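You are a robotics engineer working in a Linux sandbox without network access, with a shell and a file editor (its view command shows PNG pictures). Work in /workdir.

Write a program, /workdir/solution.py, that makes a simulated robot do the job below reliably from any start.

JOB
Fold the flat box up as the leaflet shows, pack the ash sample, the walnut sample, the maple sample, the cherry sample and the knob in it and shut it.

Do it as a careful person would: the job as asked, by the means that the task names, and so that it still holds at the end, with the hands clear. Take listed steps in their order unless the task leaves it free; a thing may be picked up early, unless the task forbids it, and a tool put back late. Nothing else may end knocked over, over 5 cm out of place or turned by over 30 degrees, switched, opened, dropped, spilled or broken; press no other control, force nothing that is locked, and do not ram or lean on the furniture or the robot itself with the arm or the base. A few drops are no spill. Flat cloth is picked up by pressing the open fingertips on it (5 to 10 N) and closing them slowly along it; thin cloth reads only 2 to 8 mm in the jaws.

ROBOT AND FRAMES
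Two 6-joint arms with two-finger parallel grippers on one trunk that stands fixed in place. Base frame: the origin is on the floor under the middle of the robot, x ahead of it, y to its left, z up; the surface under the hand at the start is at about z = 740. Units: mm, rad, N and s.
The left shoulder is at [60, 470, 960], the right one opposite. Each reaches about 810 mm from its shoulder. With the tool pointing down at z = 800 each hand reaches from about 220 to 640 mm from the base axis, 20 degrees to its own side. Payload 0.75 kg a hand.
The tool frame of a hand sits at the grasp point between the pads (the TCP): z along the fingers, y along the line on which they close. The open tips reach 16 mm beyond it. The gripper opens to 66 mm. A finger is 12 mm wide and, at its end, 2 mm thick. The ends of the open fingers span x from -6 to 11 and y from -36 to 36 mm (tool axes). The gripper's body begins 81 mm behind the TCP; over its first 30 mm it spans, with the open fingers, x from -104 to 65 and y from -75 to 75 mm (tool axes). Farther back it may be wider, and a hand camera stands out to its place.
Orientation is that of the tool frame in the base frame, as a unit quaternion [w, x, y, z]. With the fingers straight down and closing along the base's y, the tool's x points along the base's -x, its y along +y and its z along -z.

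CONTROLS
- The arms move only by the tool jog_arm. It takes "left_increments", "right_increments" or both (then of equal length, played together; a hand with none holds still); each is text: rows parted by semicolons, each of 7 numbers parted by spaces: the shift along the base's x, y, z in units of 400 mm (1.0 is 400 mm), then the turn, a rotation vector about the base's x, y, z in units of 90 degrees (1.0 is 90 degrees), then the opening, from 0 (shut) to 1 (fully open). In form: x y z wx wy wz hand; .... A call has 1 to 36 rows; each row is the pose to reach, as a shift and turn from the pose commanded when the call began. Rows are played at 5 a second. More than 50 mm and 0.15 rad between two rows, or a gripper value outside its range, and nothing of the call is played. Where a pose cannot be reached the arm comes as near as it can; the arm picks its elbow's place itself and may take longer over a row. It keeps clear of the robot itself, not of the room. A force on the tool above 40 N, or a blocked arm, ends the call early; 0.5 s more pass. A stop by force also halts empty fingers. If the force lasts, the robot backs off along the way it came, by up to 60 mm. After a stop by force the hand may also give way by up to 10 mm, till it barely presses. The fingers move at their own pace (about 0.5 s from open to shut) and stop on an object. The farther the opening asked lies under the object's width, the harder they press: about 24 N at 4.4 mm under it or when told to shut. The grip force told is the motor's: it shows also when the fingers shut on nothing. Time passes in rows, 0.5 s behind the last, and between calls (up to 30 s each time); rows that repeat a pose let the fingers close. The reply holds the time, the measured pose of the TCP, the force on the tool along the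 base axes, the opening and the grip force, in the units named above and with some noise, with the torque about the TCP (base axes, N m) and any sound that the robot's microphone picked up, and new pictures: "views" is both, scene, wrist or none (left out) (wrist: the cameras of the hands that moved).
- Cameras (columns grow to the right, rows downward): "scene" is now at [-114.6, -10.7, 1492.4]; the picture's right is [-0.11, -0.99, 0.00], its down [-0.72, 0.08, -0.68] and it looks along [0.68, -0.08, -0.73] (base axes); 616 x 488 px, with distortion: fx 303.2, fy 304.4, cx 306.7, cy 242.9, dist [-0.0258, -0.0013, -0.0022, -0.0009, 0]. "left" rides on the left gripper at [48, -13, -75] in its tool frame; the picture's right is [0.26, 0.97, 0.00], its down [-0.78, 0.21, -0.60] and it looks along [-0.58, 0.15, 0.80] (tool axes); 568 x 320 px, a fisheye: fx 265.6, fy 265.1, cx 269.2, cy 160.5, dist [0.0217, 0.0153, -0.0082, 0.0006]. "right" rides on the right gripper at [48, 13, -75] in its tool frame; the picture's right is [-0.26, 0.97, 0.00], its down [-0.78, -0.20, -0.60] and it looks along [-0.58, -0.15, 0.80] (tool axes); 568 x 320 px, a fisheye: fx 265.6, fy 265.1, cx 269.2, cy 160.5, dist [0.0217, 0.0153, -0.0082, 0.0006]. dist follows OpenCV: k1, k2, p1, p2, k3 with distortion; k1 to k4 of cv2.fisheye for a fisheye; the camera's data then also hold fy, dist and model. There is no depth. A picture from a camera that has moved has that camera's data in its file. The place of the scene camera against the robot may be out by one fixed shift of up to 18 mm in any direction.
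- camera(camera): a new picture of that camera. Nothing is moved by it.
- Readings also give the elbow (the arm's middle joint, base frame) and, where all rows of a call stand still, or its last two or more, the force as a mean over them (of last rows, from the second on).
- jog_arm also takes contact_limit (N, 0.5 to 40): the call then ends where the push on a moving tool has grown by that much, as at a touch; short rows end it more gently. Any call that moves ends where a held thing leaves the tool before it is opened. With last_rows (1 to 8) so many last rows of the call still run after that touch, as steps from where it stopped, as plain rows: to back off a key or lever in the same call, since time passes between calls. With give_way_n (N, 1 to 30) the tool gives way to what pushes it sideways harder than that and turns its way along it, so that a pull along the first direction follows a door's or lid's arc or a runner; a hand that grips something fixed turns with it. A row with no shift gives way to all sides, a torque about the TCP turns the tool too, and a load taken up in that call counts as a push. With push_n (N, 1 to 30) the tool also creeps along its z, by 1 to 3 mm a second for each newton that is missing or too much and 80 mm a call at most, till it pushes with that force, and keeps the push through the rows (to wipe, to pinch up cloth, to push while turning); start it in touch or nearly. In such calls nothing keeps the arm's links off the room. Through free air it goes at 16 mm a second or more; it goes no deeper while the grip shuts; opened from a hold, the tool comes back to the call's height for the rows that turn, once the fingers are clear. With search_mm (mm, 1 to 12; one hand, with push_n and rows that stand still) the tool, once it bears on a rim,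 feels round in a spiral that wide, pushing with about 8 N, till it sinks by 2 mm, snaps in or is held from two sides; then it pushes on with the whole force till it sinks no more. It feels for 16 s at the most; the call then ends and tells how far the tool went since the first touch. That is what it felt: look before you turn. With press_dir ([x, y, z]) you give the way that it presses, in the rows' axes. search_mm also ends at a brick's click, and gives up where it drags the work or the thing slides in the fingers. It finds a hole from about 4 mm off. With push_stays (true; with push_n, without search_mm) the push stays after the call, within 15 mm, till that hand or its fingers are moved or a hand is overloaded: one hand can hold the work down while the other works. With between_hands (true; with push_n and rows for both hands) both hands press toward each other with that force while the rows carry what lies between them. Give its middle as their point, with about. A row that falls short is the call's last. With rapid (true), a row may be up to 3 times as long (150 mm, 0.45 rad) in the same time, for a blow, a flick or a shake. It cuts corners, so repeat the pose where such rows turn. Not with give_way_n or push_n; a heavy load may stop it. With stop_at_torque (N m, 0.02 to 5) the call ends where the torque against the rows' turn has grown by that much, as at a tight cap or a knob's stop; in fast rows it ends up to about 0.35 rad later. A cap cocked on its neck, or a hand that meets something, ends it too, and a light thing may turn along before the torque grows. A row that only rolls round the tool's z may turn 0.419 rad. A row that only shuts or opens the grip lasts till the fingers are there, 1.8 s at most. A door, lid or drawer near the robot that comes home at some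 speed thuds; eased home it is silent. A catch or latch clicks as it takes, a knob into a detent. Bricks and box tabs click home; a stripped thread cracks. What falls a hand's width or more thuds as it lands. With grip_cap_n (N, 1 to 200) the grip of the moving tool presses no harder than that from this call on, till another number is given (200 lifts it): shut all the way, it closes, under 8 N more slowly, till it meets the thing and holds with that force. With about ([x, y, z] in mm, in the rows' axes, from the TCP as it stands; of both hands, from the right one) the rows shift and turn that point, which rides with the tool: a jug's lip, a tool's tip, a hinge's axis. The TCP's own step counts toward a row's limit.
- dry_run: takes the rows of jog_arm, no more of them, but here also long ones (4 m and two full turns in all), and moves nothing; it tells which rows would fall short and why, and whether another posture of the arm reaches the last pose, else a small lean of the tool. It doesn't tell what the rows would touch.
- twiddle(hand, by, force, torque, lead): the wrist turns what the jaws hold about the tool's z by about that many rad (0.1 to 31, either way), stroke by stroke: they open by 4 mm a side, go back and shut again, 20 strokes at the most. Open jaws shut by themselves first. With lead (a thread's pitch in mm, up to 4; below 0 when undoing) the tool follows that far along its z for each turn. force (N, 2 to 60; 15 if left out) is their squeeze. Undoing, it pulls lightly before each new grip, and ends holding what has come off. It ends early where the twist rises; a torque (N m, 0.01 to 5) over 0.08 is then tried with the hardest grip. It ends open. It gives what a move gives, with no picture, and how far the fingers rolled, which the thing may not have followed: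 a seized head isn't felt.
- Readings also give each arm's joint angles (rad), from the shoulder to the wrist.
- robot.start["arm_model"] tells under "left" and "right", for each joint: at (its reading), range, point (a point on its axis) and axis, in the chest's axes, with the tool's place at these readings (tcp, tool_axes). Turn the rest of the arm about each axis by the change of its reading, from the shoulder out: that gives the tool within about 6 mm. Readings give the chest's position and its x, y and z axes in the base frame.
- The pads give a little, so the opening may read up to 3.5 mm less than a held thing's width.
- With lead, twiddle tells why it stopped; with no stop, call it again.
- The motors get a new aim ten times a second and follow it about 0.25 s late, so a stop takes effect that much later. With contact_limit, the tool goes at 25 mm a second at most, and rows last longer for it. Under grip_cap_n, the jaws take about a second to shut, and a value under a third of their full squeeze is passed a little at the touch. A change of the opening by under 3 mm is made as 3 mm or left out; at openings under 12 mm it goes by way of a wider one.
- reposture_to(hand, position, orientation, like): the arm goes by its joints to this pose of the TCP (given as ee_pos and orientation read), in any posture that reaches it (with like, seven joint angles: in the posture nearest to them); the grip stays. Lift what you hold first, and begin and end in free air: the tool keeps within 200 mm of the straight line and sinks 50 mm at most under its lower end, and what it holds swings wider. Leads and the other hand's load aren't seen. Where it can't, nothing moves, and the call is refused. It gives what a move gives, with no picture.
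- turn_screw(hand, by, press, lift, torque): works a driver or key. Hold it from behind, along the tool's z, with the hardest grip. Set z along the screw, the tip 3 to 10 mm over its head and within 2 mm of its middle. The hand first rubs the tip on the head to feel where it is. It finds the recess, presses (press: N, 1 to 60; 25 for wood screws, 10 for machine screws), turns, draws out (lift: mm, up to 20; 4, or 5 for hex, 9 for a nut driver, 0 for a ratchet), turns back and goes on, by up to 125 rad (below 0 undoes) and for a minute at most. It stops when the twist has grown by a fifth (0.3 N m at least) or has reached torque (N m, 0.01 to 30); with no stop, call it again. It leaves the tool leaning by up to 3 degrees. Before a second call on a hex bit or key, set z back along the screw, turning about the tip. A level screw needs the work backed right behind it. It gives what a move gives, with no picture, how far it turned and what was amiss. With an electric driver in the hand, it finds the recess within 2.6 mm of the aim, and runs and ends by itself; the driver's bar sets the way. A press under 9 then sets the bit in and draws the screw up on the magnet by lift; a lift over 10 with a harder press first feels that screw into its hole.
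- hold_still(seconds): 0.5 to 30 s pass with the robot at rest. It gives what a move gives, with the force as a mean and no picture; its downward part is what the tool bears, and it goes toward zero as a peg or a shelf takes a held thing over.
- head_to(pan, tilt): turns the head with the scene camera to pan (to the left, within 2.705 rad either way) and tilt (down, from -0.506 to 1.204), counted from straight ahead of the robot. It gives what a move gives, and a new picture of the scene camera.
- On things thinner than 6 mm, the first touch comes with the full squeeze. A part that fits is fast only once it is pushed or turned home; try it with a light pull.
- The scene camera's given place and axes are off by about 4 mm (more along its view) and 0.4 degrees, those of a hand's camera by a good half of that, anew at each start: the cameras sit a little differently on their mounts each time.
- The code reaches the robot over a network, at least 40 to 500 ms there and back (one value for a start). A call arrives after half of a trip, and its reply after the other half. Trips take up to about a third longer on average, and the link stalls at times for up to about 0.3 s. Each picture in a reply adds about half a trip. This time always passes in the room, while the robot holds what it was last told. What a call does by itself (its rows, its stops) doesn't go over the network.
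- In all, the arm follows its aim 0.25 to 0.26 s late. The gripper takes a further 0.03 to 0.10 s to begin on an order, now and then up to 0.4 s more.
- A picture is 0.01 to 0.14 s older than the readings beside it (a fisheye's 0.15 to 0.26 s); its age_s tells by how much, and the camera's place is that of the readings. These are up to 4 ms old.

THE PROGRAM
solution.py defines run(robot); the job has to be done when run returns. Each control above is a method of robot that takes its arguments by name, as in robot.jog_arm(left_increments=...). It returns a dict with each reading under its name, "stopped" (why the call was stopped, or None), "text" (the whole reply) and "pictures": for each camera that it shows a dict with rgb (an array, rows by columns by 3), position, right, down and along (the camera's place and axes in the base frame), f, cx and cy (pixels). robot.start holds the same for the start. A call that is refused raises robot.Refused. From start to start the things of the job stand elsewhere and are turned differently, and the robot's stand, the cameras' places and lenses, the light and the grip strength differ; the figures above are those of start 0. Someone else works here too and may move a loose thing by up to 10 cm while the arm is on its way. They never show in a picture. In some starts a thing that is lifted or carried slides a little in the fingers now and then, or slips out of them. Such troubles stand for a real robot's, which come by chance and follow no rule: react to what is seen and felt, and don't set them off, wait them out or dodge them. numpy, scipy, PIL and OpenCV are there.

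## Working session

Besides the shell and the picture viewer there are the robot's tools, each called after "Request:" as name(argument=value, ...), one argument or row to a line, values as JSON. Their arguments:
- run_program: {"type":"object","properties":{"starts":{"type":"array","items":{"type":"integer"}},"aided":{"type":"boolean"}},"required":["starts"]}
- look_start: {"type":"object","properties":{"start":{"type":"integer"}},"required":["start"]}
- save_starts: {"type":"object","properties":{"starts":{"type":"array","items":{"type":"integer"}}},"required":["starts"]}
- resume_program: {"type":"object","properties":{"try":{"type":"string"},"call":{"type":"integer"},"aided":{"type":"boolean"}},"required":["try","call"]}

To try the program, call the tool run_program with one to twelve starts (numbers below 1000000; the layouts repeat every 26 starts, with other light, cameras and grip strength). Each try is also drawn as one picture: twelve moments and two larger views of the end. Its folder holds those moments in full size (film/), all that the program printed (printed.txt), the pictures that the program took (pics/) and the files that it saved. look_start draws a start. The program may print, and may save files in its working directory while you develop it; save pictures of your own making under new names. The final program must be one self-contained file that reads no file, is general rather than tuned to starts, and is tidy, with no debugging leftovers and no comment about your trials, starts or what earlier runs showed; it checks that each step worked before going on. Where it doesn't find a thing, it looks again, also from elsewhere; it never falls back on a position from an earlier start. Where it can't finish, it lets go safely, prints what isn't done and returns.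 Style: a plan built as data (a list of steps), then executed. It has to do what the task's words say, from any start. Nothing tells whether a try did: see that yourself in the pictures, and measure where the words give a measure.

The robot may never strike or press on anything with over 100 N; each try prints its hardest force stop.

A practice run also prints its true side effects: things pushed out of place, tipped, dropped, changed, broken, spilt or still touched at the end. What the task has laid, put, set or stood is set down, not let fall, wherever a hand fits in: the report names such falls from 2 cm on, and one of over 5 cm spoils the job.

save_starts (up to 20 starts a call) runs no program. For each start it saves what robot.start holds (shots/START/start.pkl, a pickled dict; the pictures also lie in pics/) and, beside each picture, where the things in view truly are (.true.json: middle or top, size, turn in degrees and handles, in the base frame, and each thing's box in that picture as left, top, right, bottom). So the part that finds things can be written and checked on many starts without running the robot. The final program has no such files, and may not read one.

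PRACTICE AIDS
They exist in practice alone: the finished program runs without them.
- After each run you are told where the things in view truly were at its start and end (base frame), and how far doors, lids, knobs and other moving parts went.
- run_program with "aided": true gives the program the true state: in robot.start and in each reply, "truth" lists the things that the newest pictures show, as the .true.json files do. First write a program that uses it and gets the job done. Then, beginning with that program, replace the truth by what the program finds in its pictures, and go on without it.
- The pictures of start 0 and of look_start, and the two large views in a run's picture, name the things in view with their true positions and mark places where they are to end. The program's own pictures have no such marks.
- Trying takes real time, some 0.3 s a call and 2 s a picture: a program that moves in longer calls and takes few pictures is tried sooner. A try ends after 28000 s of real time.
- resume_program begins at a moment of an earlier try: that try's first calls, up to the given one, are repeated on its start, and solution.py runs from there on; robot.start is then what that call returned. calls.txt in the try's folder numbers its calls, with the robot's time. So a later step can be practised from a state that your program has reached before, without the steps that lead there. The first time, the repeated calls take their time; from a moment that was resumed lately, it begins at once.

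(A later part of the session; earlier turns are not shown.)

```bash
cd /workdir && cmp solution.py keep/solution_085.py && echo same && md5sum solution.py && wc solution.py && cat endm.py && python3 endm.py 086 -10; ls
```

```text
same
916e538586353b816eb33f0b2ef0282f  solution.py
 1963 10984 87861 solution.py
import sys,glob,json,numpy as np,cv2
rows=[]
for r in sorted(glob.glob(f'runs/{sys.argv[1]}_*')):
    P=sorted(glob.glob(r+'/pics/*_scene.png'),key=lambda p:int(p.split('/')[-1].split('_')[0]))
    t=[]
    for p in (P[int(sys.argv[2])],P[-1]):
        j=json.load(open(p[:-3]+'json'));im=cv2.imread(p)
        d=np.array([420,135,770])-j['position'];z=d@j['along']
        c=int(d@j['right']/z*j['f']+j['cx']);w=int(d@j['down']/z*j['f']+j['cy'])
        a=cv2.resize(im[w-55:w+55,c-85:c+65],None,fx=2,fy=2,interpolation=cv2.INTER_CUBIC)
        cv2.putText(a,r.split('start')[1],(4,16),0,0.55,(0,0,255),2);t.append(a)
    rows.append(np.hstack(t))
cv2.imwrite('/tmp/end.png',np.vstack([np.hstack(rows[k:k+3]) for k in range(0,12,3)]))
boxm.py
build.sh
calib.pkl
cals.py
clr.py
cover.py
dev.py
dry.py
e1.py
e10.py
e11.py
e12.py
e13.py
e14.py
e15.py
e16.py
e2.py
e3.py
e4.py
e5.py
e6.py
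e7.py
e8.py
e9.py
ed.py
endm.py
errm.py
errm2.py
fine.py
fold.py
fr.py
jl.py
keep
kin.py
l2.sh
lg.sh
lib0.py
lib1.py
lib2.py
log.txt
mk.py
mk.sh
mkcal.py
mkr.py
mkstate.py
mock.py
mont.py
mv.py
off.py
off2.py
outl.py
ov.py
parts.py
pics
rc.py
runs
shots
solution.py
src
st1.py
st10.py
st9.py
start0
stf.py
t1.py
t2.py
t3.py
top.py
tv1.py
tv2.py
tv3.py
tv4.py
tv5.py
tv6.py
vt.py
x.py
```

View /tmp/end.png

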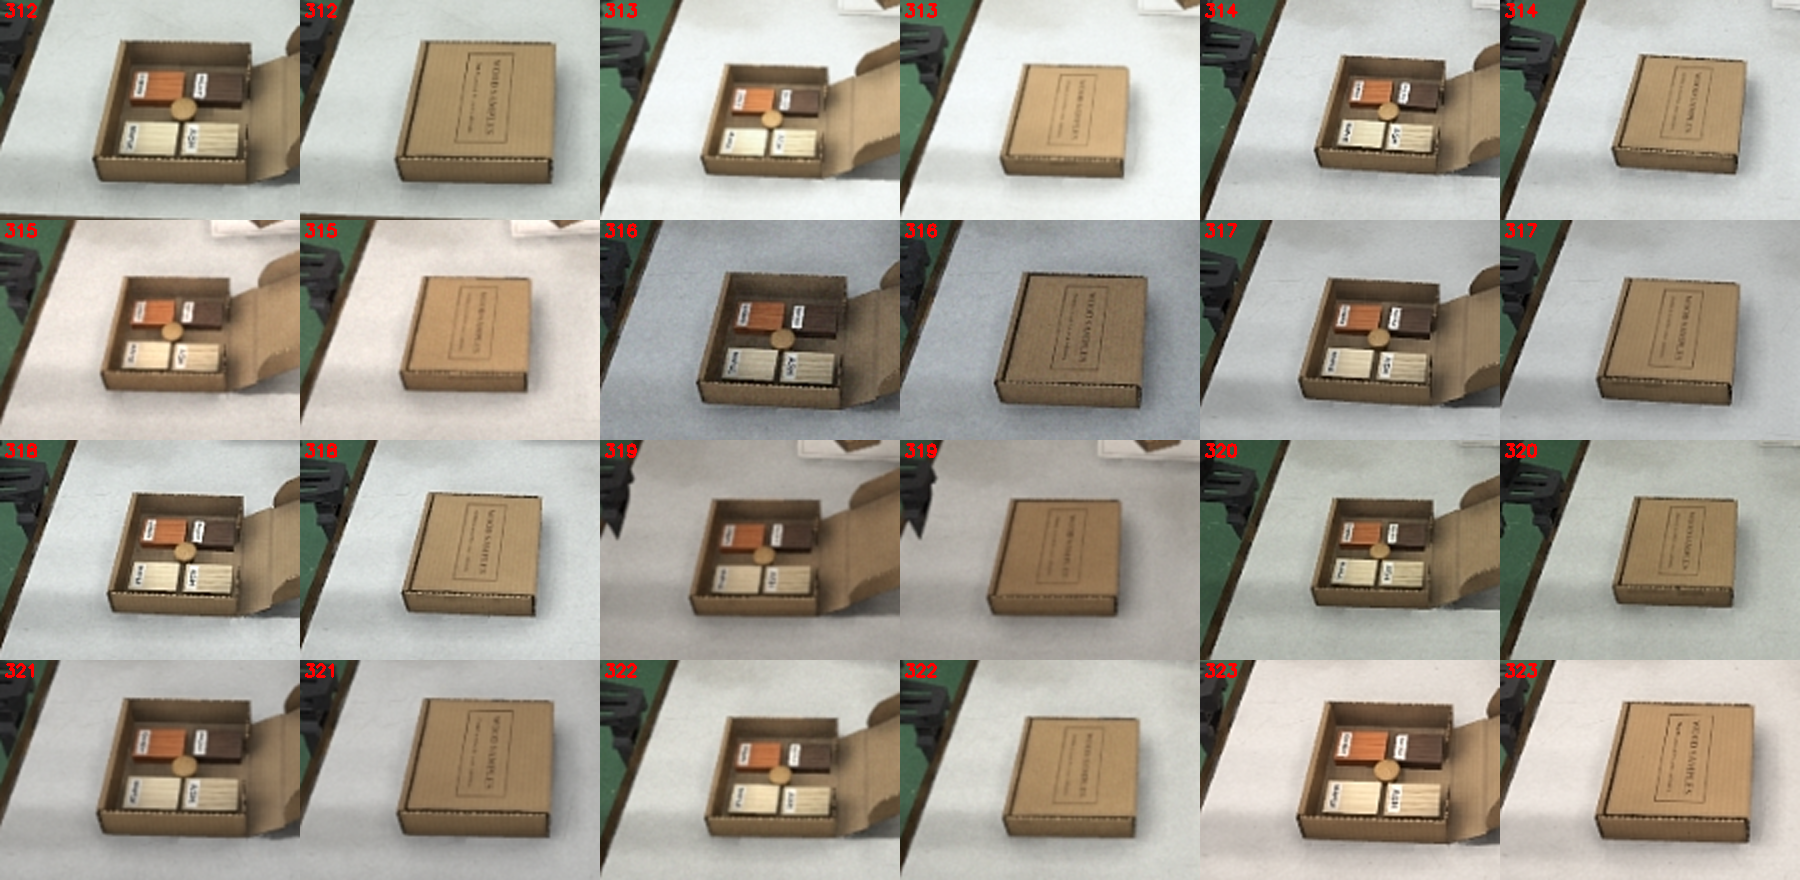

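```bash
cd /workdir && ls -d runs/085_* runs/086_*; for r in runs/085_* runs/086_*; do echo "== $r"; grep -iv '^done\|^step' $r/printed.txt | tail -n 60 | grep -i 'again\|retry\|not \|fail\|moved\|refus' ; tail -n 1 $r/printed.txt; done; ls runs/086_start312 2>/dev/null
```

```text
runs/085_start300
runs/085_start301
runs/085_start302
runs/085_start303
runs/085_start304
runs/085_start305
runs/085_start306
runs/085_start307
runs/085_start308
runs/085_start309
runs/085_start310
runs/085_start311
runs/086_start312
runs/086_start313
runs/086_start314
runs/086_start315
runs/086_start316
runs/086_start317
runs/086_start318
runs/086_start319
runs/086_start320
runs/086_start321
runs/086_start322
runs/086_start323
== runs/085_start300
fold the near wing: the finger does not get to the edge of the card
The box is folded, packed and shut.
== runs/085_start301
The box is folded, packed and shut.
== runs/085_start302
clear a place to fold: the left hand cannot reach [565.  72. 748.]
The box is folded, packed and shut.
== runs/085_start303
calibrate the arms: the blank is not to be seen
The box is folded, packed and shut.
== runs/085_start304
The box is folded, packed and shut.
== runs/085_start305
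The box is folded, packed and shut.
== runs/085_start306
The box is folded, packed and shut.
== runs/085_start307
The box is folded, packed and shut.
== runs/085_start308
The box is folded, packed and shut.
== runs/085_start309
The box is folded, packed and shut.
== runs/085_start310
The box is folded, packed and shut.
== runs/085_start311
The box is folded, packed and shut.
== runs/086_start312
The box is folded, packed and shut.
== runs/086_start313
The box is folded, packed and shut.
== runs/086_start314
crease the top of the front wall: the top of the wall has not given way
crease the top of the front wall: the top of the wall has not given way
roll the inner wall over the ears: the inner wall does not lie against the front wall
The box is folded, packed and shut.
== runs/086_start315
The box is folded, packed and shut.
== runs/086_start316
The box is folded, packed and shut.
== runs/086_start317
shut the lid: the left hand does not bear on the box
The box is folded, packed and shut.
== runs/086_start318
The box is folded, packed and shut.
== runs/086_start319
The box is folded, packed and shut.
== runs/086_start320
The box is folded, packed and shut.
== runs/086_start321
The box is folded, packed and shut.
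== runs/086_start322
The box is folded, packed and shut.
== runs/086_start323
pack the cherry sample: the box has moved
The box is folded, packed and shut.
calls.txt
film
film.png
pics
printed.txt
solution.py
```

```bash
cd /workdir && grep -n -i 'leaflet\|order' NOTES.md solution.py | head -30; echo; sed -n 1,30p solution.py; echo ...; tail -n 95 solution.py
```

```text
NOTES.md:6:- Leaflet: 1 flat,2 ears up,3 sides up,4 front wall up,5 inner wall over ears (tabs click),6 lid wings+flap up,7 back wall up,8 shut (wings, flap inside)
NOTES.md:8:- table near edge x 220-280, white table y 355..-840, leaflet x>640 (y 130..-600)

"""Fold a flat mailer box, pack four wood samples and a knob in it, and shut it.

The program finds the blank, calibrates both arms against its outline, clears a place to work,
and then runs PLAN. Card springs back, so every crease that has to stand is bent well past its
angle. Each step looks first, checks its result, and is tried again after a setback.

Lengths are in mm, forces in N, joint angles in rad and all other angles in degrees. The box has
its own axes: u across it, away from the robot, and v from the lid toward the front wall.
"""
import re
from collections import namedtuple

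import cv2
import numpy as np
from scipy.ndimage import binary_fill_holes
from scipy.spatial import cKDTree
from scipy.spatial.transform import Rotation

X, Y, Z = np.eye(3)
NO_FORCE = np.zeros(3)
TABLE = 740.0


class Setback(Exception):
    """A step did not go as planned."""


# ---------------------------------------------------------------- geometry

def sin(angle):
...
        swing_lid_over(job)
        tuck_flap(job)
    elif gape > 11:                     # the flap stands on the front wall
        job.hover(job.right, np.array([0, -45, 55.0]), leaning(X, -Y, 50), 50)
        tuck_flap(job)
    else:
        job.hover(left, on_top(92 - gape), leaning(Y, X, 0, 8), FULL_GAP, -1, 25)
    for margin in (9, 4):
        left.line(on_top(91.3), force=-3 * Z, finger=-1, step=3)
        lower_lid(job, margin, settle=True)
    left.by(Z * 16, force=NO_FORCE, step=2)
    job.play()
    if look_at_lid(job) > 4:
        raise Setback("the lid does not stay shut")


# ---------------------------------------------------------------- the plan

# Where the box has to be for both arms to reach its parts, and how it gets there.
FOR_NEAR_SIDE = Station((435, -55, 0), drag)
FOR_FAR_SIDE = Station((378, -72, -4), tow_by_side)
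FOR_FRONT = Station((412, 42, 0), tow_by_side)
FOR_LID = Station((418, 120, -1), tow_by_front)

# How one hand presses the box on the table while the other works.
BASE_FAR = Hold("left", (45, 20, 3), 38, 1, 66, 20)
BASE_NEAR = Hold("left", (-35, 20, 3), 35, 1, 40, 20)
BASE_BACK = Hold("right", (0, -35, 3), 40, 1, 0, 20)
BASE_MIDDLE = Hold("left", (0, 10, 3), 18, 1, 66, 12)
LID_NEAR = Hold("left", (-30, -200, 3), 40, -1, 40, 20)
LID_FAR = Hold("left", (35, -200, 3), 40, -1, 20, 20)
LID_MIDDLE = Hold("left", (0, -190, 3), 40, -1, 40, 20)
FRONT_WALL = Hold("left", (0, 82, 54), 50, 1, 60, 8)

Step = namedtuple("Step", "title station hold action details attempts", defaults=[{}, 4])

PLAN = [
    Step("calibrate the arms", None, None, calibrate),
    Step("clear a place to fold", None, None, set_aside, attempts=10),
    Step("fold the near side", FOR_NEAR_SIDE, BASE_FAR, fold_panel,
         dict(panel="near side", place=5, most=160, least=72, roll=-1, lean=(0, 35))),
    Step("fold the near back ear", FOR_NEAR_SIDE, BASE_FAR, fold_ear,
         dict(hand="right", panel="near back ear", roll=-1)),
    Step("fold the far side", FOR_FAR_SIDE, BASE_NEAR, fold_panel,
         dict(panel="far side", place=5, most=158, least=72, roll=1, lean=(12, 35))),
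    Step("fold the far back ear", FOR_FAR_SIDE, BASE_NEAR, fold_ear,
         dict(hand="right", panel="far back ear", roll=1)),
    Step("fold the far front ear", FOR_FRONT, BASE_BACK, fold_ear,
         dict(hand="left", panel="far front ear", roll=1, most=160)),
    Step("fold the near front ear", FOR_FRONT, BASE_BACK, fold_ear,
         dict(hand="left", panel="near front ear", roll=-1, most=160)),
    Step("raise the front wall", FOR_FRONT, BASE_BACK, raise_front_wall),
    Step("crease the top of the front wall", FOR_FRONT, BASE_BACK, crease_wall_top),
    Step("roll the inner wall over the ears", FOR_FRONT, BASE_BACK, roll_inner_wall),
    Step("lock the tabs", FOR_FRONT, BASE_BACK, lock_tabs),
    Step("fold the far wing", FOR_LID, LID_NEAR, fold_panel,
         dict(panel="far wing", place=-215, most=171, least=80, roll=1, lean=(12, 30))),
    Step("fold the near wing", FOR_LID, LID_FAR, fold_panel,
         dict(panel="near wing", place=-215, most=171, least=80, roll=-1, lean=(0, 30))),
    Step("fold the flap", FOR_LID, LID_MIDDLE, fold_panel,
         dict(panel="flap", place=0, most=120, least=45, roll=-1, toe=(-3, -15))),
    Step("lift the lid", FOR_LID, BASE_MIDDLE, lift_lid),
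    Step("raise the back wall", FOR_LID, BASE_MIDDLE, raise_back_wall),
    Step("pack the ash sample", FOR_LID, None, pack, dict(name="ash sample", place=0), attempts=8),
    Step("pack the walnut sample", FOR_LID, None, pack, dict(name="walnut sample", place=1), attempts=8),
    Step("pack the maple sample", FOR_LID, None, pack, dict(name="maple sample", place=2), attempts=8),
    Step("pack the cherry sample", FOR_LID, None, pack, dict(name="cherry sample", place=3), attempts=8),
    Step("pack the knob", FOR_LID, None, pack, dict(name="knob", place=4), attempts=8),
    Step("shut the lid", None, None, shut_lid, attempts=6),
]


def carry_out(job, step):
    """Tries a step a few times; returns whether it worked."""
    for _ in range(step.attempts):
        try:
            job.prepare(step.station, step.hold)
            step.action(job, **step.details)
            return True
        except Exception as trouble:    # whatever it is, the hands have to let go
            print(f"{step.title}: {trouble}")
            try:
                job.recover()
            except (Setback, job.robot.Refused) as trouble:
                print(f"backing out: {trouble}")
    return False


def run(robot):
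    job = Job(robot)
    for number, step in enumerate(PLAN):
        if not carry_out(job, step):
            print("Not done:", "; ".join(left.title for left in PLAN[number:]))
            return
    print("The box is folded, packed and shut.")
```

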